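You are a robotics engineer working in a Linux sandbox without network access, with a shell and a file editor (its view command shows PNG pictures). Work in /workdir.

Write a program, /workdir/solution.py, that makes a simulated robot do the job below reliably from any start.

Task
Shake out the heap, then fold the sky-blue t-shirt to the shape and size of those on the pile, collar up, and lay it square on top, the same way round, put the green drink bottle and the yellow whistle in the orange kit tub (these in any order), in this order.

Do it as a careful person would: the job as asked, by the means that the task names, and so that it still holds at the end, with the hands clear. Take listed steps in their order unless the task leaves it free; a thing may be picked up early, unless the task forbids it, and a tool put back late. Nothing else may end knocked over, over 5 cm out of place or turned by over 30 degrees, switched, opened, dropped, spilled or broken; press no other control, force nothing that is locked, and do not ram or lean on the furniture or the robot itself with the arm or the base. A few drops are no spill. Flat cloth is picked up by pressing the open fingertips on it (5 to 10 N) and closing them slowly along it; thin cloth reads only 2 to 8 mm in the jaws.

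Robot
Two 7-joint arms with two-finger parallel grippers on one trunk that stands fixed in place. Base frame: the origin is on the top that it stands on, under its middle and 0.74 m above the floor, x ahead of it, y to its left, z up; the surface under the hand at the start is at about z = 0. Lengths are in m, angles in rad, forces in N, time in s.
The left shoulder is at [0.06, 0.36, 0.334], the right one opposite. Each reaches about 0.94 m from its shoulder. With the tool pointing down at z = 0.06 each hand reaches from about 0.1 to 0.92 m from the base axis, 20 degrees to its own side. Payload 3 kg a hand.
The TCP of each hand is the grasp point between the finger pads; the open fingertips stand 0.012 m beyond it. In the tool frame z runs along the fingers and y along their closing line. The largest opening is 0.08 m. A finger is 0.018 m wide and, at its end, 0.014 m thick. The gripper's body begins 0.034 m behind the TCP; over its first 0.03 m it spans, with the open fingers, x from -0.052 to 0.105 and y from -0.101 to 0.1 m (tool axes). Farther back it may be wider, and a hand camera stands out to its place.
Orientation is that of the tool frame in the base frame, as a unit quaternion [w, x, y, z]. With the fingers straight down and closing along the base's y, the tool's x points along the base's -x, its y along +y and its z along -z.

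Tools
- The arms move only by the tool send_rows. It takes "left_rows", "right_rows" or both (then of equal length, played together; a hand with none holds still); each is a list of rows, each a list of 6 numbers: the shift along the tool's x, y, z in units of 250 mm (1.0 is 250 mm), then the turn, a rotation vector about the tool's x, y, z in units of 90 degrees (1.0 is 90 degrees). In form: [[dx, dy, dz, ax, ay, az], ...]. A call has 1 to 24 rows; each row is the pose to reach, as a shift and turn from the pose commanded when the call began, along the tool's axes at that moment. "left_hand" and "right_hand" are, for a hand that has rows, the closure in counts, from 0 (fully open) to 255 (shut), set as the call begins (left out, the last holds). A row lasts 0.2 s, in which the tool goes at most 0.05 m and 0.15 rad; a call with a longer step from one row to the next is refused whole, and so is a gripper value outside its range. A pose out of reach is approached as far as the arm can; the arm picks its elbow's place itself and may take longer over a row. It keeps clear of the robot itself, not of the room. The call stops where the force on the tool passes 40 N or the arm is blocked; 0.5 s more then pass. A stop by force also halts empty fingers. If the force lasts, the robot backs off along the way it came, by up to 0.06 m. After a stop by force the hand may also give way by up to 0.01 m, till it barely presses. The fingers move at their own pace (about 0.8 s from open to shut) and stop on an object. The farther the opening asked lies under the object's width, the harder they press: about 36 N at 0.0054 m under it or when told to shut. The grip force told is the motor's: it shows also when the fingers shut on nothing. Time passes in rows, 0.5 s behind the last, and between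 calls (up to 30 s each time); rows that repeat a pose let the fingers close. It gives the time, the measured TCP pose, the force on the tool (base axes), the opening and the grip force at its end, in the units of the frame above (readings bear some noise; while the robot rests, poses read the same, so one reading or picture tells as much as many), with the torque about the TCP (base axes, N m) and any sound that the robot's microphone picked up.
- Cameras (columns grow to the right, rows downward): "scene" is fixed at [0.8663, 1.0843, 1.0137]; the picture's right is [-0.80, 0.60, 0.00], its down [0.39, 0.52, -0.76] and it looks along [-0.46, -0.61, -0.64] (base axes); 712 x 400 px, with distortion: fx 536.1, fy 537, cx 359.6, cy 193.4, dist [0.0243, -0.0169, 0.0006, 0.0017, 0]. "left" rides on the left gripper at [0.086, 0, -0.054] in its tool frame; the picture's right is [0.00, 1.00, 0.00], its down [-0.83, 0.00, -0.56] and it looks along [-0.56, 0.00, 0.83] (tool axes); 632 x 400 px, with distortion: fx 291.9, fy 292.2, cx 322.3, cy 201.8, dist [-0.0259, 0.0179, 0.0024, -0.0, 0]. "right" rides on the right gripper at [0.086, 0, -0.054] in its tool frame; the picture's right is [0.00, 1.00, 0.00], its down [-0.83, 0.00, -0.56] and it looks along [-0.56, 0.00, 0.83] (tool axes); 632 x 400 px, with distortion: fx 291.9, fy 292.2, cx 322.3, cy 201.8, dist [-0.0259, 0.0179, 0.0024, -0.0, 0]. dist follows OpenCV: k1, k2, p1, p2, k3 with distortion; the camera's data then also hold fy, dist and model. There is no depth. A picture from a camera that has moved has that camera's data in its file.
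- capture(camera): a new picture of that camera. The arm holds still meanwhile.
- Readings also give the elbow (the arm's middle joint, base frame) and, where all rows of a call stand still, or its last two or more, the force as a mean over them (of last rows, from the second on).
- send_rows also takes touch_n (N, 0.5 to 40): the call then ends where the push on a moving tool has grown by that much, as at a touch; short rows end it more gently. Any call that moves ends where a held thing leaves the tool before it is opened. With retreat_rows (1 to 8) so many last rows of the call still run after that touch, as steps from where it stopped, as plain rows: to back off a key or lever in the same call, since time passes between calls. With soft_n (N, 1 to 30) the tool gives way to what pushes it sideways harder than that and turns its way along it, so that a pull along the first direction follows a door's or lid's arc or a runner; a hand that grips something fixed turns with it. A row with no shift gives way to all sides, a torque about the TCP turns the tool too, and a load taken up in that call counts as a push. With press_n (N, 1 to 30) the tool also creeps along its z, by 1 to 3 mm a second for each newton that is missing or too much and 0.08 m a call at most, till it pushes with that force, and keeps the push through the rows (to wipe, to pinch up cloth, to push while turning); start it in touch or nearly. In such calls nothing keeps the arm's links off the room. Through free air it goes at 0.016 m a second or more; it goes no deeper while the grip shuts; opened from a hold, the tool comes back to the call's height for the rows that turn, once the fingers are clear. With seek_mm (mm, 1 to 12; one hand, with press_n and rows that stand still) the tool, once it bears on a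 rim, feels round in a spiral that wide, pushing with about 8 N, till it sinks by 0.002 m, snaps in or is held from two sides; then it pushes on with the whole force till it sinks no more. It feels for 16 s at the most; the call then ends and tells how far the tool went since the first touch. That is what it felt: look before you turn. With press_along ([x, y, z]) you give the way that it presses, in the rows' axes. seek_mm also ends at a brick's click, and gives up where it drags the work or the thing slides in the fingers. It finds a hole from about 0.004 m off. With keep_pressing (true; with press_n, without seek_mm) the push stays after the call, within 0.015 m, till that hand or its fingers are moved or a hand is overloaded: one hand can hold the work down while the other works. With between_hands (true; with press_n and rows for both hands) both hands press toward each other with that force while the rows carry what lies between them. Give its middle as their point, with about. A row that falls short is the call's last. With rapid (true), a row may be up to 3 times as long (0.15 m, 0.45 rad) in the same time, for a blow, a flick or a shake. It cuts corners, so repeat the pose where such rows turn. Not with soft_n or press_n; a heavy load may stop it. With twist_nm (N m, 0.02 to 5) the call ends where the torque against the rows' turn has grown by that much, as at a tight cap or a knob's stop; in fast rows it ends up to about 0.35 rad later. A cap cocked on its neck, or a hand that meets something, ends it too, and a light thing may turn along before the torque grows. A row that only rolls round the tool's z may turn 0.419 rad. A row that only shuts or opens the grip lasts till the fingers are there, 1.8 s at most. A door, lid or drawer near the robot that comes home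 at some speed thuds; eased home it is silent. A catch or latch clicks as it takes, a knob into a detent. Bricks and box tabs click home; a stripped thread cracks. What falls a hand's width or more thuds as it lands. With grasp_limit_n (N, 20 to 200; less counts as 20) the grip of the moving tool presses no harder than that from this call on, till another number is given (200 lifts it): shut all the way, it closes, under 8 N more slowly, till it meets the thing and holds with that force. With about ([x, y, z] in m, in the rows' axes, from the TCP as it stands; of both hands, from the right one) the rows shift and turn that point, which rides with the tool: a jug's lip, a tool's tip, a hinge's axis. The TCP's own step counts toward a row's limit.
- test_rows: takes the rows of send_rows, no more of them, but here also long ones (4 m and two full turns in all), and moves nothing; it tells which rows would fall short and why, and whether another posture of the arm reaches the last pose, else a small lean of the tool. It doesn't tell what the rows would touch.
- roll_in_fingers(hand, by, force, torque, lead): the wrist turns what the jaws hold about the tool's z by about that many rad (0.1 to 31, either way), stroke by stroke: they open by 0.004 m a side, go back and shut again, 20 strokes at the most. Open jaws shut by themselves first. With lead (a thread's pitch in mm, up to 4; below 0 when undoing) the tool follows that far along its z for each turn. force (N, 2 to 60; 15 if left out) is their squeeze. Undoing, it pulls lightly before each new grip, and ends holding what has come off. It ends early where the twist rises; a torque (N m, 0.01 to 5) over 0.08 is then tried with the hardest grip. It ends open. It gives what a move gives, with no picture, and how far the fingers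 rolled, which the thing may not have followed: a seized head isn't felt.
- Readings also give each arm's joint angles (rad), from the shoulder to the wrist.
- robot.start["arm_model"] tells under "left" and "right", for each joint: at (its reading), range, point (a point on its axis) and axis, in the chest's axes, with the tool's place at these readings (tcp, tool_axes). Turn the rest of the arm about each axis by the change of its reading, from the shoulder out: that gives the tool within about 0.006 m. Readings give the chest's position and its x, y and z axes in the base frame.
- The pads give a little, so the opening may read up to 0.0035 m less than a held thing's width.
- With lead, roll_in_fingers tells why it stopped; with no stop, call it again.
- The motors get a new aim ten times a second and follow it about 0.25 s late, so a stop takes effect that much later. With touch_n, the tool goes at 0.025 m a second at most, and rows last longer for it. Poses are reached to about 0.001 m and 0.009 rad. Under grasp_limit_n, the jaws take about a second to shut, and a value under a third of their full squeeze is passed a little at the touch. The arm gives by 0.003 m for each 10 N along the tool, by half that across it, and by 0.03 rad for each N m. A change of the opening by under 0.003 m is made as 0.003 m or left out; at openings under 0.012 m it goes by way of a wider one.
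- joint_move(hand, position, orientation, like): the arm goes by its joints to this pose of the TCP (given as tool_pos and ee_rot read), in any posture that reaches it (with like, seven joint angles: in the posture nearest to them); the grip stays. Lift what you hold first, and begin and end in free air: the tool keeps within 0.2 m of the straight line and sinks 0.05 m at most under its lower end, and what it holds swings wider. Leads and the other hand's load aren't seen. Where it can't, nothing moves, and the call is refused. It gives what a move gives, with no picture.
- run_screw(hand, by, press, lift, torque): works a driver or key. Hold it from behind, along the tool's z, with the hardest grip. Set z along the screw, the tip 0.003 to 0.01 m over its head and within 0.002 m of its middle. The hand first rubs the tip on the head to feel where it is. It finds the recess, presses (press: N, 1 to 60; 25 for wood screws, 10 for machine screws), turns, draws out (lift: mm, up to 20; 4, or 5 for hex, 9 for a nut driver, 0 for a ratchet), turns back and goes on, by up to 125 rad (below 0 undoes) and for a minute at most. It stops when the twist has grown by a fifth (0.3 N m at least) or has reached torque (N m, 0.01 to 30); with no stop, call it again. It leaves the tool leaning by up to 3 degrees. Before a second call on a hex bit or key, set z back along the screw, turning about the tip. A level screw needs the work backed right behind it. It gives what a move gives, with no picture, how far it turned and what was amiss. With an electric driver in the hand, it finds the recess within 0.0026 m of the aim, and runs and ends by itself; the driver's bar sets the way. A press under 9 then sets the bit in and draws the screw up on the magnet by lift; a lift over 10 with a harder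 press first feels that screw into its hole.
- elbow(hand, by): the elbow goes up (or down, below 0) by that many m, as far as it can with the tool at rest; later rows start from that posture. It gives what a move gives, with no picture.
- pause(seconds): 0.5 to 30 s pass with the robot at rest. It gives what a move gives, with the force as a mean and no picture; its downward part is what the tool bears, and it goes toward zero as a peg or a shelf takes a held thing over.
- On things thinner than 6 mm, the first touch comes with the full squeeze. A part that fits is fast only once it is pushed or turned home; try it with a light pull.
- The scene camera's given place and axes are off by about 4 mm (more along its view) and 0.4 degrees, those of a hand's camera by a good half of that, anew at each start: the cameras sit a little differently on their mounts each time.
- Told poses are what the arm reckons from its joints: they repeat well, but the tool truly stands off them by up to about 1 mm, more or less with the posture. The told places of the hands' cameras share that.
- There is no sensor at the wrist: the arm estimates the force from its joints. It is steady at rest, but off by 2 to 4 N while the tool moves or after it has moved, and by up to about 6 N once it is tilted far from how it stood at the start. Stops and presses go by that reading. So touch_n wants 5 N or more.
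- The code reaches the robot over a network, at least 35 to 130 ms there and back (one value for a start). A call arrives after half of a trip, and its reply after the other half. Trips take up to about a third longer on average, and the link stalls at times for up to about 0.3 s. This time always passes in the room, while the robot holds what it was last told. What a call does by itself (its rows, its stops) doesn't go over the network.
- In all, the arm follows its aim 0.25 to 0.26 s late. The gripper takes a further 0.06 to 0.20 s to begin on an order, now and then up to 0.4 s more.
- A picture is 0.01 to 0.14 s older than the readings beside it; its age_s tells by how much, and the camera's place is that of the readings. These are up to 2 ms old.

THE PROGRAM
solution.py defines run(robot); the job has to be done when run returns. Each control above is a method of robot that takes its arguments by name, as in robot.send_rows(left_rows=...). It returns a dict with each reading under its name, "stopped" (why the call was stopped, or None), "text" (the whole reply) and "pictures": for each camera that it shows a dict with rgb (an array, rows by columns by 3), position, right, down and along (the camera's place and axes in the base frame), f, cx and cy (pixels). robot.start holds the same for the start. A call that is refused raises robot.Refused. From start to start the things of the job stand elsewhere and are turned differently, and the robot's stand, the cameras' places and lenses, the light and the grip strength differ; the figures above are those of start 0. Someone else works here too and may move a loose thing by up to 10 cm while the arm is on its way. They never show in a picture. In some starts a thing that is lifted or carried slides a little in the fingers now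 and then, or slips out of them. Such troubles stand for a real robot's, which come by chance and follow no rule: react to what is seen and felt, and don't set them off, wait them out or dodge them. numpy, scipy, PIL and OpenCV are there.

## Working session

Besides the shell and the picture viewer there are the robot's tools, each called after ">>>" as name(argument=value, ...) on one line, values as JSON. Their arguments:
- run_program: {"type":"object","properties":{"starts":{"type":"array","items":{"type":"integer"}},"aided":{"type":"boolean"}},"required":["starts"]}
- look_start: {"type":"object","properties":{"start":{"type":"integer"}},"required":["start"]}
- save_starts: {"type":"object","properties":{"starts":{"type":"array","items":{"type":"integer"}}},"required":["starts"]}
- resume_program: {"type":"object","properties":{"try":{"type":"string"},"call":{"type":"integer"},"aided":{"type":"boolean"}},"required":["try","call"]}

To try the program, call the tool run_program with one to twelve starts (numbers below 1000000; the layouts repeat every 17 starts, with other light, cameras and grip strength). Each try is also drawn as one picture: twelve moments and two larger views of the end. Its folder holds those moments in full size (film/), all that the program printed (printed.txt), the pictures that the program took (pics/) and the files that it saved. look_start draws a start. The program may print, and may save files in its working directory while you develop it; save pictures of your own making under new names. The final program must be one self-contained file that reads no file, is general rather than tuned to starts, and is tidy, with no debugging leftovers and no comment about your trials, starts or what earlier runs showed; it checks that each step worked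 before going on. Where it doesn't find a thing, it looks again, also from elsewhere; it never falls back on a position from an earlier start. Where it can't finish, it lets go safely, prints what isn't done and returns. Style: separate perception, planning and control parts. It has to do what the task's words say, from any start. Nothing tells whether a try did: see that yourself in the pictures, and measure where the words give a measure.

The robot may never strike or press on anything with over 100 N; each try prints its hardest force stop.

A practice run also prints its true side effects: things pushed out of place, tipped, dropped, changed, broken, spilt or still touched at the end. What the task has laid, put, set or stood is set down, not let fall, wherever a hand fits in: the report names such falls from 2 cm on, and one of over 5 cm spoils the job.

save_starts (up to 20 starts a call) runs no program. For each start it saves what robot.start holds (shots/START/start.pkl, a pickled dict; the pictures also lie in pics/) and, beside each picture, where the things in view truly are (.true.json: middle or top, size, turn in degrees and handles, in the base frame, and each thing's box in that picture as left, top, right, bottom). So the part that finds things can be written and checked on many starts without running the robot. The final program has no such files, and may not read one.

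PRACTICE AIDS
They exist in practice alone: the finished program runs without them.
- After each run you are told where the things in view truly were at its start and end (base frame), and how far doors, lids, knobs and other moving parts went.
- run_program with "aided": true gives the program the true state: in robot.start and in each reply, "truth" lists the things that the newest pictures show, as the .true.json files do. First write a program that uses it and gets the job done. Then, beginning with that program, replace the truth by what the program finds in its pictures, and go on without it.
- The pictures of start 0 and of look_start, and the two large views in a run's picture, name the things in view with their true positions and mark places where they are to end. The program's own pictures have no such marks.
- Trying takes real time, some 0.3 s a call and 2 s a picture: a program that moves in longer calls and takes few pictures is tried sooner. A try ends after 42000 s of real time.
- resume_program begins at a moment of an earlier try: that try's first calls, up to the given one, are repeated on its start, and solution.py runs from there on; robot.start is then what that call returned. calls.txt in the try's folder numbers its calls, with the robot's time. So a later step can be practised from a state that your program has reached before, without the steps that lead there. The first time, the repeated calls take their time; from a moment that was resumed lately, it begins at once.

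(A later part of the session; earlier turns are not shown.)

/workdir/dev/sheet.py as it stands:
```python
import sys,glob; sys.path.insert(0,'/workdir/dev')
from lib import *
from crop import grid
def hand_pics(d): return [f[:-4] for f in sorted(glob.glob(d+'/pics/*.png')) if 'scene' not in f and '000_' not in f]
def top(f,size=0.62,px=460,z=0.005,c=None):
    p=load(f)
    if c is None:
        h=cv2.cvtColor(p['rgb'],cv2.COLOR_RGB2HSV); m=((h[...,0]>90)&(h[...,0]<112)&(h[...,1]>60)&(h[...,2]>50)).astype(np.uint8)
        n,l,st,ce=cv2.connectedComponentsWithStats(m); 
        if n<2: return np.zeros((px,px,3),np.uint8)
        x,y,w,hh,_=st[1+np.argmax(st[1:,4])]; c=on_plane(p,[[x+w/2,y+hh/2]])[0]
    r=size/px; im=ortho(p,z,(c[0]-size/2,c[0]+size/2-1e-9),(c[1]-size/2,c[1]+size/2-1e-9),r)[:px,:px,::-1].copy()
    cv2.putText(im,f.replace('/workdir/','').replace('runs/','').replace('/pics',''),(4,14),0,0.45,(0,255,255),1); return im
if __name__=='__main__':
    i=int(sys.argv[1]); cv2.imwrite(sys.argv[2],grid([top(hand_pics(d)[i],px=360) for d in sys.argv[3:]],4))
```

>>> run_program(starts=[0,15,4,9,10,11,1,2,3,5,6,7], aided=true)

```text
start 0: the program ran to its end; ended at 382 s after 208 calls; force stops 1, the hardest at 49 N; side effects: none; picture: runs/013_start0/film.png
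truly, at the start (base frame, m): sky-blue t-shirt middle [0.371, 0.65, 0.032], its own corners (two of the hem, then the upper outer ends) [[0.368, 0.571, 0.001], [0.367, 0.643, 0.001], [0.474, 0.69, 0.001], [0.289, 0.602, 0.001]], the middle of its top edge [0.401, 0.731, 0.005], 21% lying open; green drink bottle middle [0.243, 0.091, 0.07], turned 150.0 degrees; tub top [0.137, -0.11, 0.012], turned -90.0 degrees; yellow whistle middle [0.251, -0.194, 0.018], turned -34.0 degrees; folded white t-shirt middle [0.106, 0.566, 0.039], turned -89.0 degrees; folded blue t-shirt middle [0.104, 0.57, 0.018], turned -91.0 degrees; shirt board middle [0.103, 0.569, 0.004], turned -90.0 degrees
truly, at the end (base frame, m): sky-blue t-shirt middle [0.526, 0.041, 0.004], its own corners (two of the hem, then the upper outer ends) [[0.531, 0.3, 0.002], [0.753, 0.107, 0.0], [0.561, -0.114, 0.001], [0.284, 0.087, 0.001]], the middle of its top edge [0.402, -0.112, 0.002], 90% lying open; green drink bottle middle [0.16, -0.124, 0.039], turned 156.0 degrees; tub top [0.165, -0.115, 0.012], turned -90.0 degrees; yellow whistle middle [0.191, -0.163, 0.022], turned -34.0 degrees
ok

start 15: the program ran to its end; ended at 310 s after 176 calls; force stops 0; side effects: none; picture: runs/013_start15/film.png
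truly, at the start (base frame, m): sky-blue t-shirt middle [0.308, 0.635, 0.032], its own corners (two of the hem, then the upper outer ends) [[0.312, 0.556, 0.001], [0.304, 0.628, 0.001], [0.407, 0.684, 0.001], [0.231, 0.58, 0.001]], the middle of its top edge [0.331, 0.719, 0.005], 21% lying open; green drink bottle middle [0.205, -0.109, 0.078], turned -85.0 degrees; tub top [0.092, -0.168, 0.012], turned -85.0 degrees; yellow whistle middle [0.217, -0.243, 0.018], turned -50.0 degrees
truly, at the end (base frame, m): sky-blue t-shirt middle [0.221, 0.594, 0.035], its own corners (two of the hem, then the upper outer ends) [[0.244, 0.583, 0.002], [0.191, 0.562, 0.002], [0.248, 0.502, 0.008], [0.212, 0.643, 0.029]], the middle of its top edge [0.269, 0.579, 0.002], 20% lying open; green drink bottle middle [0.061, -0.214, 0.082], turned -41.0 degrees; tub top [0.088, -0.167, 0.012], turned -86.0 degrees; yellow whistle middle [0.108, -0.126, 0.022], turned 167.0 degrees
^^^^^^^^^^^^^^^^^^^^^^^^^^^^^^^^^^^^^^^^^^^^^^^^^^^^^^^^
  File "/workdir/dev/main.py", line 1248, in _search
    raise Trouble(f"the {name} cannot be found")
main.Trouble: the bottle cannot be found

start 4: the program ran to its end; ended at 343 s after 157 calls; force stops 0; side effects: none; picture: runs/013_start4/film.png
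truly, at the start (base frame, m): sky-blue t-shirt middle [0.317, -0.488, 0.032], its own corners (two of the hem, then the upper outer ends) [[0.327, -0.409, 0.001], [0.321, -0.482, 0.001], [0.21, -0.517, 0.001], [0.403, -0.449, 0.001]], the middle of its top edge [0.278, -0.566, 0.005], 21% lying open; green drink bottle middle [0.478, 0.095, 0.027], turned -174.0 degrees; tub top [0.562, 0.299, 0.012], turned 93.0 degrees; yellow whistle middle [0.417, 0.376, 0.018], turned 144.0 degrees; orange kit tub middle [0.562, 0.299, 0.033], turned 93.0 degrees; football kit board middle [0.519, 0.297, 0.004], turned 93.0 degrees; folded white t-shirt middle [0.588, -0.439, 0.039], turned 96.0 degrees; folded blue t-shirt middle [0.588, -0.446, 0.018], turned 93.0 degrees; shirt board middle [0.591, -0.442, 0.004], turned 95.0 degrees
truly, at the end (base frame, m): sky-blue t-shirt middle [0.466, -0.151, 0.007], its own corners (two of the hem, then the upper outer ends) [[0.686, -0.158, 0.014], [0.459, -0.335, 0.013], [0.264, -0.198, 0.002], [0.545, 0.004, 0.007]], the middle of its top edge [0.343, -0.01, 0.002], 79% lying open; green drink bottle middle [0.566, 0.294, 0.039], turned -156.0 degrees; yellow whistle middle [0.536, 0.254, 0.021], turned -9.0 degrees
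ok

start 9: the program ran to its end; ended at 267 s after 156 calls; force stops 0; side effects: none; picture: runs/013_start9/film.png
truly, at the start (base frame, m): sky-blue t-shirt middle [0.317, -0.449, 0.032], its own corners (two of the hem, then the upper outer ends) [[0.299, -0.372, 0.001], [0.319, -0.442, 0.001], [0.228, -0.514, 0.001], [0.383, -0.383, 0.001]], the middle of its top edge [0.308, -0.536, 0.005], 20% lying open; green drink bottle middle [0.52, 0.175, 0.027], turned 4.0 degrees; tub top [0.563, 0.36, 0.012], turned 90.0 degrees; yellow whistle middle [0.416, 0.462, 0.01], turned -99.0 degrees; orange kit tub middle [0.563, 0.36, 0.033], turned 90.0 degrees; football kit board middle [0.52, 0.36, 0.004], turned 90.0 degrees; folded white t-shirt middle [0.593, -0.33, 0.039], turned 94.0 degrees; folded blue t-shirt middle [0.592, -0.335, 0.018], turned 92.0 degrees; shirt board middle [0.596, -0.333, 0.004], turned 93.0 degrees
truly, at the end (base frame, m): sky-blue t-shirt middle [0.58, -0.335, 0.066], its own corners (two of the hem, then the upper outer ends) [[0.438, -0.399, 0.006], [0.475, -0.341, 0.022], [0.516, -0.246, 0.057], [0.619, -0.353, 0.074]], the middle of its top edge [0.538, -0.301, 0.068], 26% lying open; green drink bottle middle [0.565, 0.368, 0.039], turned -158.0 degrees; yellow whistle middle [0.593, 0.412, 0.022], turned 168.0 degrees
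ok

start 10: the program ran to its end; ended at 356 s after 151 calls; force stops 0; side effects: none; picture: runs/013_start10/film.png
truly, at the start (base frame, m): sky-blue t-shirt middle [0.263, -0.51, 0.032], its own corners (two of the hem, then the upper outer ends) [[0.281, -0.433, 0.001], [0.268, -0.505, 0.001], [0.155, -0.531, 0.001], [0.352, -0.479, 0.001]], the middle of its top edge [0.218, -0.585, 0.005], 20% lying open; green drink bottle middle [0.408, 0.211, 0.078], turned 86.0 degrees; tub top [0.529, 0.253, 0.012], turned 86.0 degrees; yellow whistle middle [0.429, 0.363, 0.011], turned -129.0 degrees; folded white t-shirt middle [0.54, -0.451, 0.039], turned 93.0 degrees; folded blue t-shirt middle [0.54, -0.456, 0.018], turned 90.0 degrees; shirt board middle [0.543, -0.454, 0.004], turned 92.0 degrees; orange kit tub middle [0.529, 0.253, 0.033], turned 86.0 degrees; football kit board middle [0.486, 0.256, 0.004], turned 86.0 degrees
truly, at the end (base frame, m): sky-blue t-shirt middle [0.371, -0.12, 0.004], its own corners (two of the hem, then the upper outer ends) [[0.605, -0.199, 0.002], [0.348, -0.382, 0.002], [0.183, -0.095, 0.007], [0.437, 0.036, 0.006]], the middle of its top edge [0.267, 0.049, 0.002], 90% lying open; green drink bottle middle [0.527, 0.226, 0.082], turned 118.0 degrees; tub top [0.528, 0.253, 0.012], turned 87.0 degrees; yellow whistle middle [0.517, 0.296, 0.022], turned 162.0 degrees
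ok

start 11: the program ran to its end; ended at 236 s after 129 calls; force stops 0; side effects: none; picture: runs/013_start11/film.png
truly, at the start (base frame, m): sky-blue t-shirt middle [0.274, -0.459, 0.032], its own corners (two of the hem, then the upper outer ends) [[0.27, -0.38, 0.001], [0.278, -0.452, 0.001], [0.176, -0.509, 0.001], [0.351, -0.404, 0.001]], the middle of its top edge [0.252, -0.543, 0.005], 20% lying open; green drink bottle middle [0.442, 0.204, 0.07], turned 81.0 degrees; tub top [0.517, 0.366, 0.012], turned 89.0 degrees; yellow whistle middle [0.406, 0.439, 0.018], turned 15.0 degrees; orange kit tub middle [0.517, 0.366, 0.033], turned 89.0 degrees; football kit board middle [0.474, 0.367, 0.004], turned 89.0 degrees; folded white t-shirt middle [0.55, -0.374, 0.039], turned 94.0 degrees; folded blue t-shirt middle [0.549, -0.38, 0.018], turned 92.0 degrees; shirt board middle [0.553, -0.377, 0.004], turned 93.0 degrees
truly, at the end (base frame, m): sky-blue t-shirt middle [0.354, 0.002, 0.008], its own corners (two of the hem, then the upper outer ends) [[0.479, -0.174, 0.02], [0.425, -0.209, 0.021], [0.297, 0.102, 0.02], [0.282, 0.061, 0.007]], the middle of its top edge [0.252, 0.161, 0.002], 50% lying open; green drink bottle middle [0.518, 0.337, 0.082], turned 36.0 degrees; tub top [0.514, 0.367, 0.012], turned 89.0 degrees; yellow whistle middle [0.501, 0.413, 0.022], turned 160.0 degrees
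ok

start 1: the program ran to its end; ended at 192 s after 114 calls; force stops 0; side effects: none; picture: runs/013_start1/film.png
truly, at the start (base frame, m): sky-blue t-shirt middle [0.513, 0.064, 0.032], its own corners (two of the hem, then the upper outer ends) [[0.434, 0.06, 0.001], [0.506, 0.069, 0.001], [0.562, -0.034, 0.001], [0.458, 0.141, 0.001]], the middle of its top edge [0.597, 0.042, 0.005], 20% lying open; green drink bottle middle [0.471, 0.221, 0.027], turned -172.0 degrees; tub top [0.563, 0.415, 0.012], turned 94.0 degrees; yellow whistle middle [0.443, 0.469, 0.018], turned 155.0 degrees; orange kit tub middle [0.563, 0.415, 0.033], turned 94.0 degrees; football kit board middle [0.52, 0.412, 0.004], turned 94.0 degrees
truly, at the end (base frame, m): sky-blue t-shirt middle [0.383, 0.031, 0.008], its own corners (two of the hem, then the upper outer ends) [[0.486, 0.232, 0.02], [0.553, 0.177, 0.027], [0.333, -0.045, 0.038], [0.341, -0.052, 0.013]], the middle of its top edge [0.274, -0.128, 0.002], 51% lying open; green drink bottle middle [0.57, 0.422, 0.039], turned -20.0 degrees; yellow whistle middle [0.544, 0.461, 0.021], turned 166.0 degrees
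ok

start 2: the program ran to its end; ended at 227 s after 127 calls; force stops 0; side effects: none; picture: runs/013_start2/film.png
truly, at the start (base frame, m): sky-blue t-shirt middle [0.513, -0.086, 0.032], its own corners (two of the hem, then the upper outer ends) [[0.434, -0.09, 0.001], [0.506, -0.081, 0.001], [0.562, -0.184, 0.001], [0.458, -0.009, 0.001]], the middle of its top edge [0.597, -0.108, 0.005], 20% lying open; green drink bottle middle [0.466, 0.195, 0.078], turned 94.0 degrees; tub top [0.579, 0.254, 0.012], turned 94.0 degrees; yellow whistle middle [0.428, 0.3, 0.019], turned 99.0 degrees; orange kit tub middle [0.579, 0.254, 0.033], turned 94.0 degrees; football kit board middle [0.537, 0.251, 0.004], turned 94.0 degrees
truly, at the end (base frame, m): sky-blue t-shirt middle [0.438, -0.48, 0.069], its own corners (two of the hem, then the upper outer ends) [[0.345, -0.456, 0.043], [0.308, -0.485, 0.041], [0.447, -0.428, 0.051], [0.412, -0.458, 0.08]], the middle of its top edge [0.379, -0.477, 0.081], 24% lying open; green drink bottle middle [0.553, 0.264, 0.082], turned 84.0 degrees; tub top [0.554, 0.234, 0.012], turned 93.0 degrees; yellow whistle middle [0.536, 0.187, 0.022], turned -16.0 degrees
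ok

start 3: the program ran to its end; ended at 220 s after 120 calls; force stops 0; side effects: none; picture: runs/013_start3/film.png
truly, at the start (base frame, m): sky-blue t-shirt middle [0.507, -0.054, 0.032], its own corners (two of the hem, then the upper outer ends) [[0.586, -0.05, 0.001], [0.514, -0.059, 0.001], [0.458, 0.044, 0.001], [0.562, -0.131, 0.001]], the middle of its top edge [0.423, -0.032, 0.005], 21% lying open; green drink bottle middle [0.449, 0.261, 0.078], turned 91.0 degrees; tub top [0.565, 0.314, 0.012], turned 91.0 degrees; yellow whistle middle [0.44, 0.371, 0.018], turned -141.0 degrees; orange kit tub middle [0.565, 0.314, 0.033], turned 91.0 degrees; football kit board middle [0.522, 0.313, 0.004], turned 91.0 degrees
truly, at the end (base frame, m): sky-blue t-shirt middle [0.554, -0.358, 0.057], its own corners (two of the hem, then the upper outer ends) [[0.447, -0.454, 0.06], [0.405, -0.307, 0.01], [0.432, -0.255, 0.023], [0.561, -0.353, 0.066]], the middle of its top edge [0.502, -0.425, 0.068], 33% lying open; green drink bottle middle [0.564, 0.289, 0.082], turned 79.0 degrees; tub top [0.56, 0.315, 0.012], turned 92.0 degrees; yellow whistle middle [0.543, 0.357, 0.022], turned 167.0 degrees
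ok

start 5: the program ran to its end; ended at 201 s after 116 calls; force stops 0; side effects: none; picture: runs/013_start5/film.png
truly, at the start (base frame, m): sky-blue t-shirt middle [0.507, -0.004, 0.032], its own corners (two of the hem, then the upper outer ends) [[0.586, 0.0, 0.001], [0.514, -0.009, 0.001], [0.458, 0.094, 0.001], [0.562, -0.081, 0.001]], the middle of its top edge [0.423, 0.018, 0.005], 21% lying open; green drink bottle middle [0.451, 0.321, 0.078], turned 89.0 degrees; tub top [0.57, 0.369, 0.012], turned 89.0 degrees; yellow whistle middle [0.457, 0.42, 0.018], turned 70.0 degrees; orange kit tub middle [0.57, 0.369, 0.033], turned 89.0 degrees; football kit board middle [0.527, 0.37, 0.004], turned 89.0 degrees
truly, at the end (base frame, m): sky-blue t-shirt middle [0.63, -0.37, 0.053], its own corners (two of the hem, then the upper outer ends) [[0.47, -0.447, 0.052], [0.495, -0.311, 0.061], [0.659, -0.396, 0.051], [0.639, -0.347, 0.066]], the middle of its top edge [0.558, -0.34, 0.081], 28% lying open; green drink bottle middle [0.569, 0.341, 0.082], turned 74.0 degrees; tub top [0.567, 0.369, 0.012], turned 90.0 degrees; yellow whistle middle [0.553, 0.412, 0.022], turned 163.0 degrees
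ok

start 6: the program ran to its end; ended at 223 s after 160 calls; force stops 4, the hardest at 59 N; side effects: none; picture: runs/013_start6/film.png
truly, at the start (base frame, m): sky-blue t-shirt middle [0.513, -0.036, 0.032], its own corners (two of the hem, then the upper outer ends) [[0.434, -0.04, 0.001], [0.506, -0.031, 0.001], [0.562, -0.134, 0.001], [0.458, 0.041, 0.001]], the middle of its top edge [0.597, -0.058, 0.005], 20% lying open; green drink bottle middle [0.457, 0.23, 0.078], turned 70.0 degrees; tub top [0.577, 0.31, 0.012], turned 90.0 degrees; yellow whistle middle [0.454, 0.343, 0.018], turned -1.0 degrees; orange kit tub middle [0.577, 0.31, 0.033], turned 90.0 degrees; football kit board middle [0.534, 0.31, 0.004], turned 90.0 degrees
truly, at the end (base frame, m): sky-blue t-shirt middle [0.381, -0.041, 0.004], its own corners (two of the hem, then the upper outer ends) [[0.636, -0.133, 0.002], [0.397, -0.318, 0.002], [0.153, -0.105, 0.001], [0.494, 0.179, 0.003]], the middle of its top edge [0.257, 0.115, 0.002], 98% lying open; green drink bottle middle [0.213, 0.651, 0.07], turned 113.0 degrees; tub top [0.559, 0.286, 0.012], turned 86.0 degrees; yellow whistle middle [0.535, 0.245, 0.022], turned -17.0 degrees; orange kit tub middle [0.559, 0.286, 0.033], turned 86.0 degrees; football kit board middle [0.534, 0.31, 0.004], turned 90.0 degrees
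~~~~~~~~~~~~^^^^^^^^^^^^^^^
  File "/workdir/dev/main.py", line 1486, in _put_in_tub
    raise Trouble(f"the {kit.name} does not get into the tub")
main.Trouble: the whistle does not get into the tub

start 7: the program ran to its end; ended at 223 s after 120 calls; force stops 0; side effects: none; picture: runs/013_start7/film.png
truly, at the start (base frame, m): sky-blue t-shirt middle [0.513, 0.064, 0.032], its own corners (two of the hem, then the upper outer ends) [[0.434, 0.06, 0.001], [0.506, 0.069, 0.001], [0.562, -0.034, 0.001], [0.458, 0.141, 0.001]], the middle of its top edge [0.597, 0.042, 0.005], 20% lying open; green drink bottle middle [0.445, 0.36, 0.078], turned 90.0 degrees; tub top [0.563, 0.41, 0.012], turned 90.0 degrees; yellow whistle middle [0.419, 0.475, 0.018], turned -154.0 degrees; orange kit tub middle [0.563, 0.41, 0.033], turned 90.0 degrees; football kit board middle [0.52, 0.41, 0.004], turned 90.0 degrees
truly, at the end (base frame, m): sky-blue t-shirt middle [0.469, -0.33, 0.068], its own corners (two of the hem, then the upper outer ends) [[0.371, -0.326, 0.046], [0.383, -0.276, 0.056], [0.361, -0.282, 0.044], [0.496, -0.318, 0.092]], the middle of its top edge [0.421, -0.313, 0.094], 26% lying open; green drink bottle middle [0.56, 0.439, 0.082], turned 90.0 degrees; tub top [0.56, 0.409, 0.012], turned 89.0 degrees; yellow whistle middle [0.538, 0.366, 0.022], turned -15.0 degrees
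ok
```

```bash
cd /workdir; for k in 0 15 4 9 10 11 1 2 3 5 6 7; do echo "== $k: $(grep -c capture runs/013_start$k/log.txt) caps; $(grep -o 'real=[0-9]*' runs/013_start$k/log.txt | tail -1)"; grep -E "TROUBLE|CARRIED|STOP=" runs/013_start$k/log.txt | grep -v "touch" | cut -c1-260; done; cat dev/seq.py
```

```text
== 0: 43 caps; real=4669
[13] park_bottle/_transfer/_carry t=16.0 real=72 R=[ 0.347 -0.049  0.194] F=[ 1  0 -1] g=0.0113 q=0.6 -0.1 0.2 STOP=stopped in row 7 (right hand): the held thing left the tool; the commanded pose is now the measured one
[29] park_bottle/_transfer/_carry/feel_down t=39.6 real=176 R=[ 0.657 -0.46   0.027] F=[ 1  0 -1] g=0.0517 q=-0.5 0.7 0.3 STOP=stopped in row 15 (right hand): the force on the tool changed by as much as was asked; the commanded pose now lies on the row's line,
[51] spread/_shake_out/_hang_and_lay t=79.2 real=1042 L=[0.33  0.517 0.015] F=[-2  0  4] g=0.0039 q=-0.5 0.3 0.1 R=[0.313 0.153 0.019] F=[3 1 3] g=0.0048 q=0.4 0.8 0.7 STOP=stopped in row 1 (left hand): the force on the tool passed its limit at 49 N (the readi
[63] spread/_shake_out/_hang_and_lay t=110.0 real=1763 L=[0.589 0.22  0.398] F=[-2 -4  1] g=0.0039 q=0.6 -0.0 -0.4 R=[ 0.588 -0.101  0.399] F=[0 4 3] g=0.0034 q=0.3 0.1 0.2 STOP=stopped in row 8 (left hand): the force on the tool changed by as much as was aske
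TROUBLE the shirt does not come to lie flat
[142] pack/_put_in_tub/_transfer/feel_down t=292.8 real=4296 L=[ 0.272 -0.213  0.023] F=[ 0 -1  1] g=0.0545 q=-1.2 -0.9 2.4 STOP=stopped in row 16 (left hand): the force on the tool changed by as much as was asked; the commanded pose now lies on the row's line
[146] _put_in_tub/_transfer/_carry/feel_down t=300.6 real=4328 L=[ 0.182 -0.152  0.037] F=[-2 -1  2] g=0.0224 q=-1.0 -0.7 2.4 STOP=stopped in row 14 (left hand): the force on the tool changed by as much as was asked; the commanded pose now lies on the row's li
[166] pack/_put_in_tub/_transfer/_carry t=326.5 real=4414 R=[ 0.614 -0.436  0.11 ] F=[ 2 -2  1] g=0.0 q=0.2 0.4 -0.4 STOP=stopped in row 4 (right hand): the held thing left the tool; the commanded pose is now the measured one
[183] pack/_put_in_tub/_transfer/_carry t=349.4 real=4503 R=[ 0.45  -0.345  0.109] F=[ 0 -1  0] g=0.0 q=0.7 0.0 -0.7 STOP=stopped in row 9 (right hand): the held thing left the tool; the commanded pose is now the measured one
[201] _put_in_tub/_transfer/_carry/feel_down t=373.6 real=4617 R=[ 0.164 -0.115  0.049] F=[ 1 -1  0] g=0.0512 q=1.6 0.1 -0.3 STOP=stopped in row 12 (right hand): the force on the tool changed by as much as was asked; the commanded pose now lies on the row's li
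== 15: 40 caps; real=4350
[14] park_bottle/_transfer/_carry/feel_down t=22.2 real=99 R=[ 0.345 -0.5    0.126] F=[ 0 -1 -4] g=0.0414 q=-0.4 -0.2 -0.1 STOP=stopped in row 15 (right hand): the force on the tool changed by as much as was asked; the commanded pose now lies on the row's line
[48] spread/_shake_out/_hang_and_lay t=92.5 real=1742 L=[0.577 0.198 0.401] F=[ 1 -5 -1] g=0.0043 q=1.8 0.6 -1.8 R=[ 0.578 -0.119  0.4  ] F=[ 2  4 -2] g=0.004 q=0.0 0.0 0.4 STOP=stopped in row 5 (left hand): the force on the tool changed by as much as was aske
CARRIED [ 0.01 -0.16] 5.311589276758763 [0.208 0.134]
[124] pack/_put_in_tub/_transfer/feel_down t=243.7 real=4104 L=[ 0.229 -0.237  0.035] F=[ 0 -1 -1] g=0.0547 q=-1.1 -0.9 2.4 STOP=stopped in row 9 (left hand): the force on the tool changed by as much as was asked; the commanded pose now lies on the row's line,
[128] _put_in_tub/_transfer/_carry/feel_down t=255.3 real=4151 L=[ 0.107 -0.135  0.042] F=[1 1 1] g=0.0223 q=-1.2 -0.5 2.7 STOP=stopped in row 16 (left hand): the force on the tool changed by as much as was asked; the commanded pose now lies on the row's line,
[151] _put_in_tub/_transfer/_carry/feel_down t=288.7 real=4275 R=[ 0.087 -0.197  0.138] F=[ 2 -1 -4] g=0.041 q=1.9 -0.5 -0.6 STOP=stopped in row 14 (right hand): the force on the tool changed by as much as was asked; the commanded pose now lies on the row's li
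== 4: 29 caps; real=5404
[14] park_bottle/_transfer/_carry/feel_down t=20.8 real=100 L=[0.565 0.625 0.027] F=[ 1  0 -2] g=0.0513 q=-0.0 0.7 -0.4 STOP=stopped in row 14 (left hand): the force on the tool changed by as much as was asked; the commanded pose now lies on the row's line, as
[38] spread/_shake_out/_hang_and_lay t=68.2 real=1410 L=[0.599 0.131 0.4  ] F=[ 0 -4 -2] g=0.0057 q=1.0 0.1 -0.6 R=[ 0.598 -0.29   0.398] F=[0 4 0] g=0.0039 q=0.7 -0.1 -0.6 STOP=stopped in row 20 (left hand): the force on the tool changed by as much as was ask
TROUBLE the shirt does not come to lie flat
[126] pack/_put_in_tub/_transfer/feel_down t=293.3 real=4984 L=[0.414 0.368 0.023] F=[-2  0 -1] g=0.0549 q=-0.3 0.3 0.1 STOP=stopped in row 15 (left hand): the force on the tool changed by as much as was asked; the commanded pose now lies on the row's line, as
[131] _put_in_tub/_transfer/_carry/feel_down t=306.0 real=5122 L=[0.546 0.266 0.03 ] F=[-1  1  1] g=0.0225 q=-0.5 0.6 0.6 STOP=stopped in row 15 (left hand): the force on the tool changed by as much as was asked; the commanded pose now lies on the row's line, 
[150] _put_in_tub/_transfer/_carry/feel_down t=334.5 real=5357 L=[0.56  0.304 0.038] F=[-2  0 -1] g=0.0513 q=-0.7 0.7 0.8 STOP=stopped in row 14 (left hand): the force on the tool changed by as much as was asked; the commanded pose now lies on the row's line, 
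== 9: 35 caps; real=3687
[13] park_bottle/_transfer/_carry t=18.8 real=78 L=[0.216 0.65  0.086] F=[0 1 0] g=0.0 q=-0.4 -0.0 -0.7 STOP=stopped in row 22 (left hand): the held thing left the tool; the commanded pose is now the measured one
[43] spread/_shake_out/_hang_and_lay t=68.7 real=1258 L=[0.587 0.22  0.4  ] F=[ 0 -2  0] g=0.0037 q=0.2 -0.0 0.0 R=[ 0.51  -0.213  0.401] F=[0 3 0] g=0.0041 q=1.5 -0.6 -1.0 STOP=stopped in row 16 (left hand): the force on the tool changed by as much as was ask
CARRIED [-0.007 -0.02 ] -7.542261328150165 [0.188 0.238]
[109] pack/_put_in_tub/_transfer/feel_down t=198.5 real=3414 L=[0.431 0.457 0.02 ] F=[0 0 2] g=0.0547 q=-0.7 0.4 0.3 STOP=stopped in row 15 (left hand): the force on the tool changed by as much as was asked; the commanded pose now lies on the row's line, as fa
[113] _put_in_tub/_transfer/_carry/feel_down t=208.6 real=3462 L=[0.584 0.395 0.036] F=[0 1 1] g=0.0224 q=-0.8 0.7 0.7 STOP=stopped in row 14 (left hand): the force on the tool changed by as much as was asked; the commanded pose now lies on the row's line, as 
[131] pack/_put_in_tub/_transfer/_carry t=232.8 real=3551 L=[0.425 0.471 0.109] F=[-1  2  0] g=0.0 q=-0.8 0.0 0.5 STOP=stopped in row 9 (left hand): the held thing left the tool; the commanded pose is now the measured one
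[149] _put_in_tub/_transfer/_carry/feel_down t=257.7 real=3653 L=[0.568 0.359 0.039] F=[-1  1 -2] g=0.0517 q=-0.3 0.5 0.3 STOP=stopped in row 14 (left hand): the force on the tool changed by as much as was asked; the commanded pose now lies on the row's line, 
== 10: 29 caps; real=5146
[14] park_bottle/_transfer/_carry/feel_down t=20.0 real=93 L=[0.265 0.6   0.124] F=[ 0 -2 -1] g=0.0413 q=-0.5 -0.2 -0.5 STOP=stopped in row 16 (left hand): the force on the tool changed by as much as was asked; the commanded pose now lies on the row's line, as
[39] spread/_shake_out/_hang_and_lay t=68.0 real=1409 L=[0.435 0.137 0.4  ] F=[ 2 -6  0] g=0.005 q=0.5 -0.4 0.1 R=[ 0.584 -0.27   0.399] F=[ 0  4 -1] g=0.0046 q=0.8 -0.1 -0.6 STOP=stopped in row 21 (left hand): the force on the tool changed by as much as was a
TROUBLE the shirt does not come to lie flat
[121] pack/_put_in_tub/_transfer/feel_down t=310.6 real=4824 L=[0.435 0.358 0.02 ] F=[-1 -1  1] g=0.0548 q=0.6 0.4 -0.4 STOP=stopped in row 15 (left hand): the force on the tool changed by as much as was asked; the commanded pose now lies on the row's line, as
[125] _put_in_tub/_transfer/_carry/feel_down t=320.2 real=4904 L=[0.514 0.288 0.035] F=[ 1 -1  0] g=0.0224 q=0.7 0.4 -0.4 STOP=stopped in row 14 (left hand): the force on the tool changed by as much as was asked; the commanded pose now lies on the row's line, 
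[144] _put_in_tub/_transfer/_carry/feel_down t=348.9 real=5096 L=[0.533 0.224 0.138] F=[ 0 -1  0] g=0.0409 q=1.3 0.3 -1.0 STOP=stopped in row 14 (left hand): the force on the tool changed by as much as was asked; the commanded pose now lies on the row's line, 
== 11: 25 caps; real=3302
[14] park_bottle/_transfer/_carry/feel_down t=22.2 real=92 L=[0.216 0.705 0.124] F=[ 0  0 -2] g=0.0396 q=-0.6 -0.1 -0.5 STOP=stopped in row 14 (left hand): the force on the tool changed by as much as was asked; the commanded pose now lies on the row's line, as
[38] spread/_shake_out/_hang_and_lay t=67.9 real=1151 L=[0.569 0.223 0.398] F=[ 0 -6  0] g=0.0053 q=-0.3 -0.1 0.5 R=[ 0.568 -0.24   0.401] F=[0 5 1] g=0.0041 q=1.0 -0.2 -0.8 STOP=stopped in row 21 (left hand): the force on the tool changed by as much as was as
TROUBLE an edge does not come into the fingers
[99] pack/_put_in_tub/_transfer/feel_down t=188.8 real=3082 L=[0.406 0.453 0.02 ] F=[0 0 1] g=0.055 q=-0.2 0.3 -0.0 STOP=stopped in row 16 (left hand): the force on the tool changed by as much as was asked; the commanded pose now lies on the row's line, as far
[103] _put_in_tub/_transfer/_carry/feel_down t=200.7 real=3146 L=[0.499 0.401 0.028] F=[0 0 3] g=0.0226 q=0.0 0.4 -0.1 STOP=stopped in row 16 (left hand): the force on the tool changed by as much as was asked; the commanded pose now lies on the row's line, as 
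[122] _put_in_tub/_transfer/_carry/feel_down t=228.9 real=3273 L=[0.52  0.339 0.137] F=[ 0  0 -2] g=0.0413 q=0.3 0.1 -0.2 STOP=stopped in row 14 (left hand): the force on the tool changed by as much as was asked; the commanded pose now lies on the row's line, 
== 1: 24 caps; real=2843
[15] park_bottle/_transfer/_carry/feel_down t=23.3 real=111 L=[0.215 0.745 0.027] F=[ 1 -2 -2] g=0.0517 q=-0.8 0.4 -0.3 STOP=stopped in row 14 (left hand): the force on the tool changed by as much as was asked; the commanded pose now lies on the row's line, as
[31] spread/_shake_out/_hang_and_lay t=54.4 real=976 L=[0.59  0.259 0.402] F=[ 1 -4 -2] g=0.0053 q=0.1 -0.1 0.1 R=[ 0.588 -0.155  0.4  ] F=[-2  3  1] g=0.0052 q=0.7 0.0 -0.4 STOP=stopped in row 24 (right hand): the force on the tool changed by as much as was a
[63] fold/_turn_over t=123.3 real=2501 L=[ 0.254 -0.014  0.075] F=[ 1 -1  0] g=0.0 q=-1.1 -0.4 2.4 R=[ 0.378 -0.108  0.074] F=[-2  0  4] g=0.0035 q=2.5 -0.5 -2.0 STOP=stopped in row 3 (left hand): the held thing left the tool; the commanded pose is now the mea
TROUBLE an edge has slipped out of the fingers
[84] pack/_put_in_tub/_transfer/feel_down t=147.9 real=2636 L=[0.441 0.459 0.024] F=[ 0 -1  2] g=0.055 q=-0.6 0.4 0.2 STOP=stopped in row 14 (left hand): the force on the tool changed by as much as was asked; the commanded pose now lies on the row's line, as f
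[88] _put_in_tub/_transfer/_carry/feel_down t=156.1 real=2686 L=[0.545 0.447 0.031] F=[ 2 -1  0] g=0.0227 q=-0.6 0.5 0.3 STOP=stopped in row 16 (left hand): the force on the tool changed by as much as was asked; the commanded pose now lies on the row's line, a
[107] _put_in_tub/_transfer/_carry/feel_down t=184.1 real=2808 L=[0.566 0.411 0.04 ] F=[ 1 -1  0] g=0.0517 q=-0.6 0.5 0.4 STOP=stopped in row 14 (left hand): the force on the tool changed by as much as was asked; the commanded pose now lies on the row's line, 
== 2: 26 caps; real=3299
[14] park_bottle/_transfer/_carry/feel_down t=20.3 real=97 L=[0.26  0.605 0.124] F=[ 1  0 -1] g=0.0396 q=-0.5 -0.2 -0.4 STOP=stopped in row 16 (left hand): the force on the tool changed by as much as was asked; the commanded pose now lies on the row's line, as
[30] spread/_shake_out/_hang_and_lay t=46.9 real=780 L=[0.597 0.099 0.4  ] F=[ 3 -6  0] g=0.0051 q=0.1 0.1 0.4 R=[ 0.599 -0.339  0.4  ] F=[2 6 1] g=0.0048 q=0.1 -0.1 -0.1 STOP=stopped in row 4 (right hand): the force on the tool changed by as much as was asked
CARRIED [-0.019 -0.034] -7.632424555249686 [0.196 0.248]
[97] pack/_put_in_tub/_transfer/feel_down t=182.7 real=3118 L=[0.381 0.282 0.013] F=[ 0 -1  1] g=0.0548 q=0.1 0.3 -0.0 STOP=stopped in row 18 (left hand): the force on the tool changed by as much as was asked; the commanded pose now lies on the row's line, as 
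[101] _put_in_tub/_transfer/_carry/feel_down t=193.2 real=3162 L=[0.541 0.201 0.027] F=[ 0 -1  0] g=0.0235 q=-0.2 0.6 0.4 STOP=stopped in row 14 (left hand): the force on the tool changed by as much as was asked; the commanded pose now lies on the row's line, 
[120] _put_in_tub/_transfer/_carry/feel_down t=219.5 real=3272 L=[0.556 0.264 0.137] F=[ 1 -2 -2] g=0.0396 q=-0.3 0.2 0.5 STOP=stopped in row 14 (left hand): the force on the tool changed by as much as was asked; the commanded pose now lies on the row's line, 
== 3: 26 caps; real=3320
[14] park_bottle/_transfer/_carry/feel_down t=20.0 real=89 L=[0.216 0.656 0.125] F=[-2 -1 -3] g=0.0396 q=-0.9 -0.2 -0.2 STOP=stopped in row 16 (left hand): the force on the tool changed by as much as was asked; the commanded pose now lies on the row's line, as
[30] spread/_shake_out/_hang_and_lay t=46.7 real=787 L=[0.455 0.208 0.4  ] F=[ 1 -6 -1] g=0.0048 q=-0.2 -0.5 0.5 R=[ 0.603 -0.199  0.399] F=[-2  5 -1] g=0.0044 q=0.2 0.0 0.1 STOP=stopped in row 4 (left hand): the force on the tool changed by as much as was ask
CARRIED [-0.023 -0.002] 2.2748856315167285 [0.265 0.252]
[90] pack/_put_in_tub/_transfer/feel_down t=176.7 real=3137 L=[0.443 0.366 0.02 ] F=[0 1 3] g=0.0551 q=-0.0 0.3 0.0 STOP=stopped in row 16 (left hand): the force on the tool changed by as much as was asked; the commanded pose now lies on the row's line, as far
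[94] _put_in_tub/_transfer/_carry/feel_down t=186.1 real=3180 L=[0.544 0.35  0.03 ] F=[-1  2  2] g=0.0226 q=-0.1 0.5 0.1 STOP=stopped in row 15 (left hand): the force on the tool changed by as much as was asked; the commanded pose now lies on the row's line, a
[113] _put_in_tub/_transfer/_carry/feel_down t=212.8 real=3289 L=[0.564 0.29  0.136] F=[-2  1 -3] g=0.0396 q=0.1 0.2 0.0 STOP=stopped in row 14 (left hand): the force on the tool changed by as much as was asked; the commanded pose now lies on the row's line, a
== 5: 26 caps; real=3603
[14] park_bottle/_transfer/_carry/feel_down t=19.7 real=86 L=[0.215 0.66  0.124] F=[1 1 0] g=0.0399 q=-0.8 -0.2 -0.3 STOP=stopped in row 16 (left hand): the force on the tool changed by as much as was asked; the commanded pose now lies on the row's line, as fa
[30] spread/_shake_out/_hang_and_lay t=46.3 real=1175 L=[0.559 0.219 0.401] F=[ 0 -8 -2] g=0.005 q=-0.3 -0.2 0.5 R=[ 0.559 -0.218  0.4  ] F=[0 7 0] g=0.0043 q=0.7 -0.1 -0.4 STOP=stopped in row 4 (left hand): the force on the tool changed by as much as was aske
CARRIED [0.003 0.034] 4.675504123473761 [0.199 0.219]
[86] pack/_put_in_tub/_transfer/feel_down t=155.4 real=3396 L=[0.445 0.425 0.02 ] F=[1 1 1] g=0.0548 q=-0.0 0.4 -0.1 STOP=stopped in row 16 (left hand): the force on the tool changed by as much as was asked; the commanded pose now lies on the row's line, as fa
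[90] _put_in_tub/_transfer/_carry/feel_down t=166.2 real=3458 L=[0.551 0.4   0.027] F=[ 2 -1  1] g=0.0224 q=0.3 0.5 -0.3 STOP=stopped in row 16 (left hand): the force on the tool changed by as much as was asked; the commanded pose now lies on the row's line, a
[109] _put_in_tub/_transfer/_carry/feel_down t=193.8 real=3570 L=[0.57  0.34  0.137] F=[ 2  0 -2] g=0.0396 q=0.8 0.3 -0.8 STOP=stopped in row 14 (left hand): the force on the tool changed by as much as was asked; the commanded pose now lies on the row's line, 
== 6: 39 caps; real=2329
[13] park_bottle/_transfer/_carry t=14.6 real=60 L=[0.434 0.277 0.194] F=[ 0 -2  0] g=0.0 q=-0.1 -0.3 0.3 STOP=stopped in row 4 (left hand): the held thing left the tool; the commanded pose is now the measured one
[29] park_bottle/_transfer/_carry/feel_down t=38.0 real=165 L=[0.215 0.65  0.124] F=[ 0 -1 -3] g=0.04 q=-0.8 -0.2 -0.3 STOP=stopped in row 16 (left hand): the force on the tool changed by as much as was asked; the commanded pose now lies on the row's line, as 
[44] spread/_shake_out/_hang_and_lay t=66.3 real=758 L=[0.609 0.14  0.401] F=[-1 -3  0] g=0.0045 q=-0.2 0.1 0.6 R=[ 0.61  -0.279  0.399] F=[-2  4 -1] g=0.005 q=0.2 -0.0 -0.1 STOP=stopped in row 24 (left hand): the force on the tool changed by as much as was as
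TROUBLE an edge does not come into the fingers
[85] pack/_put_in_tub/_transfer t=136.2 real=1956 L=[0.459 0.354 0.07 ] F=[ 0 -1  5] g=0.0545 q=-0.0 0.2 0.0 STOP=stopped in row 2 (left hand): the force on the tool passed its limit at 52 N (the readings are from after the stop); the commanded pose is now the
[86] pack/_put_in_tub/_transfer/feel_down t=137.3 real=1962 L=[0.459 0.355 0.07 ] F=[ 0 -2  3] g=0.0548 q=-0.0 0.2 0.0 STOP=stopped in row 3 (left hand): the force on the tool changed by as much as was asked; the commanded pose now lies on the row's line, as f
[102] pack/_put_in_tub/_transfer t=153.5 real=2023 L=[0.458 0.354 0.07 ] F=[-3  0  4] g=0.0548 q=0.1 0.2 -0.1 STOP=stopped in row 2 (left hand): the force on the tool passed its limit at 52 N (the readings are from after the stop); the commanded pose is now th
[103] pack/_put_in_tub/_transfer/feel_down t=154.6 real=2028 L=[0.459 0.354 0.07 ] F=[-1 -1  1] g=0.052 q=0.1 0.2 -0.1 STOP=stopped in row 2 (left hand): the force on the tool changed by as much as was asked; the commanded pose now lies on the row's line, as f
[119] pack/_put_in_tub/_transfer t=172.2 real=2096 L=[0.46  0.355 0.069] F=[1 0 5] g=0.055 q=0.2 0.2 -0.1 STOP=stopped in row 2 (left hand): the force on the tool passed its limit at 59 N (the readings are from after the stop); the commanded pose is now the me
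[120] pack/_put_in_tub/_transfer/feel_down t=173.2 real=2103 L=[0.46  0.355 0.069] F=[ 0 -1  1] g=0.055 q=0.2 0.2 -0.1 STOP=stopped in row 2 (left hand): the force on the tool changed by as much as was asked; the commanded pose now lies on the row's line, as f
[136] pack/_put_in_tub/_transfer t=191.4 real=2176 L=[0.461 0.353 0.07 ] F=[ 0 -2  4] g=0.055 q=0.3 0.2 -0.2 STOP=stopped in row 2 (left hand): the force on the tool passed its limit at 51 N (the readings are from after the stop); the commanded pose is now the
[137] pack/_put_in_tub/_transfer/feel_down t=192.5 real=2182 L=[0.461 0.354 0.07 ] F=[0 0 2] g=0.055 q=0.3 0.2 -0.2 STOP=stopped in row 2 (left hand): the force on the tool changed by as much as was asked; the commanded pose now lies on the row's line, as far 
[154] pack/_put_in_tub/_transfer/feel_down t=212.2 real=2270 L=[0.455 0.355 0.025] F=[ 0 -2  0] g=0.055 q=0.2 0.3 -0.1 STOP=stopped in row 13 (left hand): the force on the tool changed by as much as was asked; the commanded pose now lies on the row's line, as 
[158] _put_in_tub/_transfer/_carry/feel_down t=220.6 real=2315 L=[0.543 0.256 0.032] F=[ 1 -2  0] g=0.0225 q=0.4 0.5 -0.2 STOP=stopped in row 16 (left hand): the force on the tool changed by as much as was asked; the commanded pose now lies on the row's line, 
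== 7: 26 caps; real=3328
[14] park_bottle/_transfer/_carry/feel_down t=20.3 real=88 L=[0.215 0.75  0.124] F=[ 0 -2 -1] g=0.04 q=-0.9 0.0 -0.2 STOP=stopped in row 16 (left hand): the force on the tool changed by as much as was asked; the commanded pose now lies on the row's line, as fa
[29] spread/_shake_out/_hang_and_lay t=49.7 real=943 L=[0.557 0.266 0.399] F=[0 0 0] g=0.0042 q=-0.2 -0.2 0.4 R=[ 0.557 -0.186  0.4  ] F=[1 1 0] g=0.0048 q=0.7 -0.1 -0.4 STOP=stopped in row 5 (left hand): the force on the tool changed by as much as was asked; 
CARRIED [-0.012 -0.02 ] 3.1683775633324927 [0.22 0.25]
[88] pack/_put_in_tub/_transfer/feel_down t=169.7 real=3112 L=[0.425 0.468 0.022] F=[ 0 -2  1] g=0.0549 q=2.0 -0.5 -2.5 STOP=stopped in row 15 (left hand): the force on the tool changed by as much as was asked; the commanded pose now lies on the row's line, as
[92] _put_in_tub/_transfer/_carry/feel_down t=181.7 real=3169 L=[0.547 0.377 0.03 ] F=[ 0 -2  0] g=0.0226 q=2.5 -0.5 -2.7 STOP=stopped in row 15 (left hand): the force on the tool changed by as much as was asked; the commanded pose now lies on the row's line, 
[113] _put_in_tub/_transfer/_carry/feel_down t=216.6 real=3302 L=[0.565 0.438 0.138] F=[ 0 -2 -2] g=0.04 q=-0.2 0.2 0.0 STOP=stopped in row 14 (left hand): the force on the tool changed by as much as was asked; the commanded pose now lies on the row's line, as
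"""One row of top views for each run: every picture after the pile was found."""
import sys,glob,re; sys.path.insert(0,'/workdir/dev')
from sheet import *
def shirt_pics(d):
    caps=[l for l in open(d+'/log.txt') if re.match(r'\[\d+\] capture',l)]
    return [f for f,l in zip(hand_pics(d),caps) if 'shirt' in l.split()[-1]]
if __name__=='__main__':
    n=int(sys.argv[2]); px=1560//n; rows=[]
    for d in sys.argv[3:]:
        ims=[top(f,px=px) for f in shirt_pics(d)[1:n+1]]
        rows+=ims+[np.zeros((px,px,3),np.uint8)]*(n-len(ims))
    cv2.imwrite(sys.argv[1],grid(rows,n))
```

```bash
cd /workdir; python3 dev/seq.py viz/a.png 8 runs/013_start{1,2,3,5,6,7}; python3 dev/seq.py viz/b.png 8 runs/013_start{0,15,4,9,10,11}
```

```text
(no output)
```

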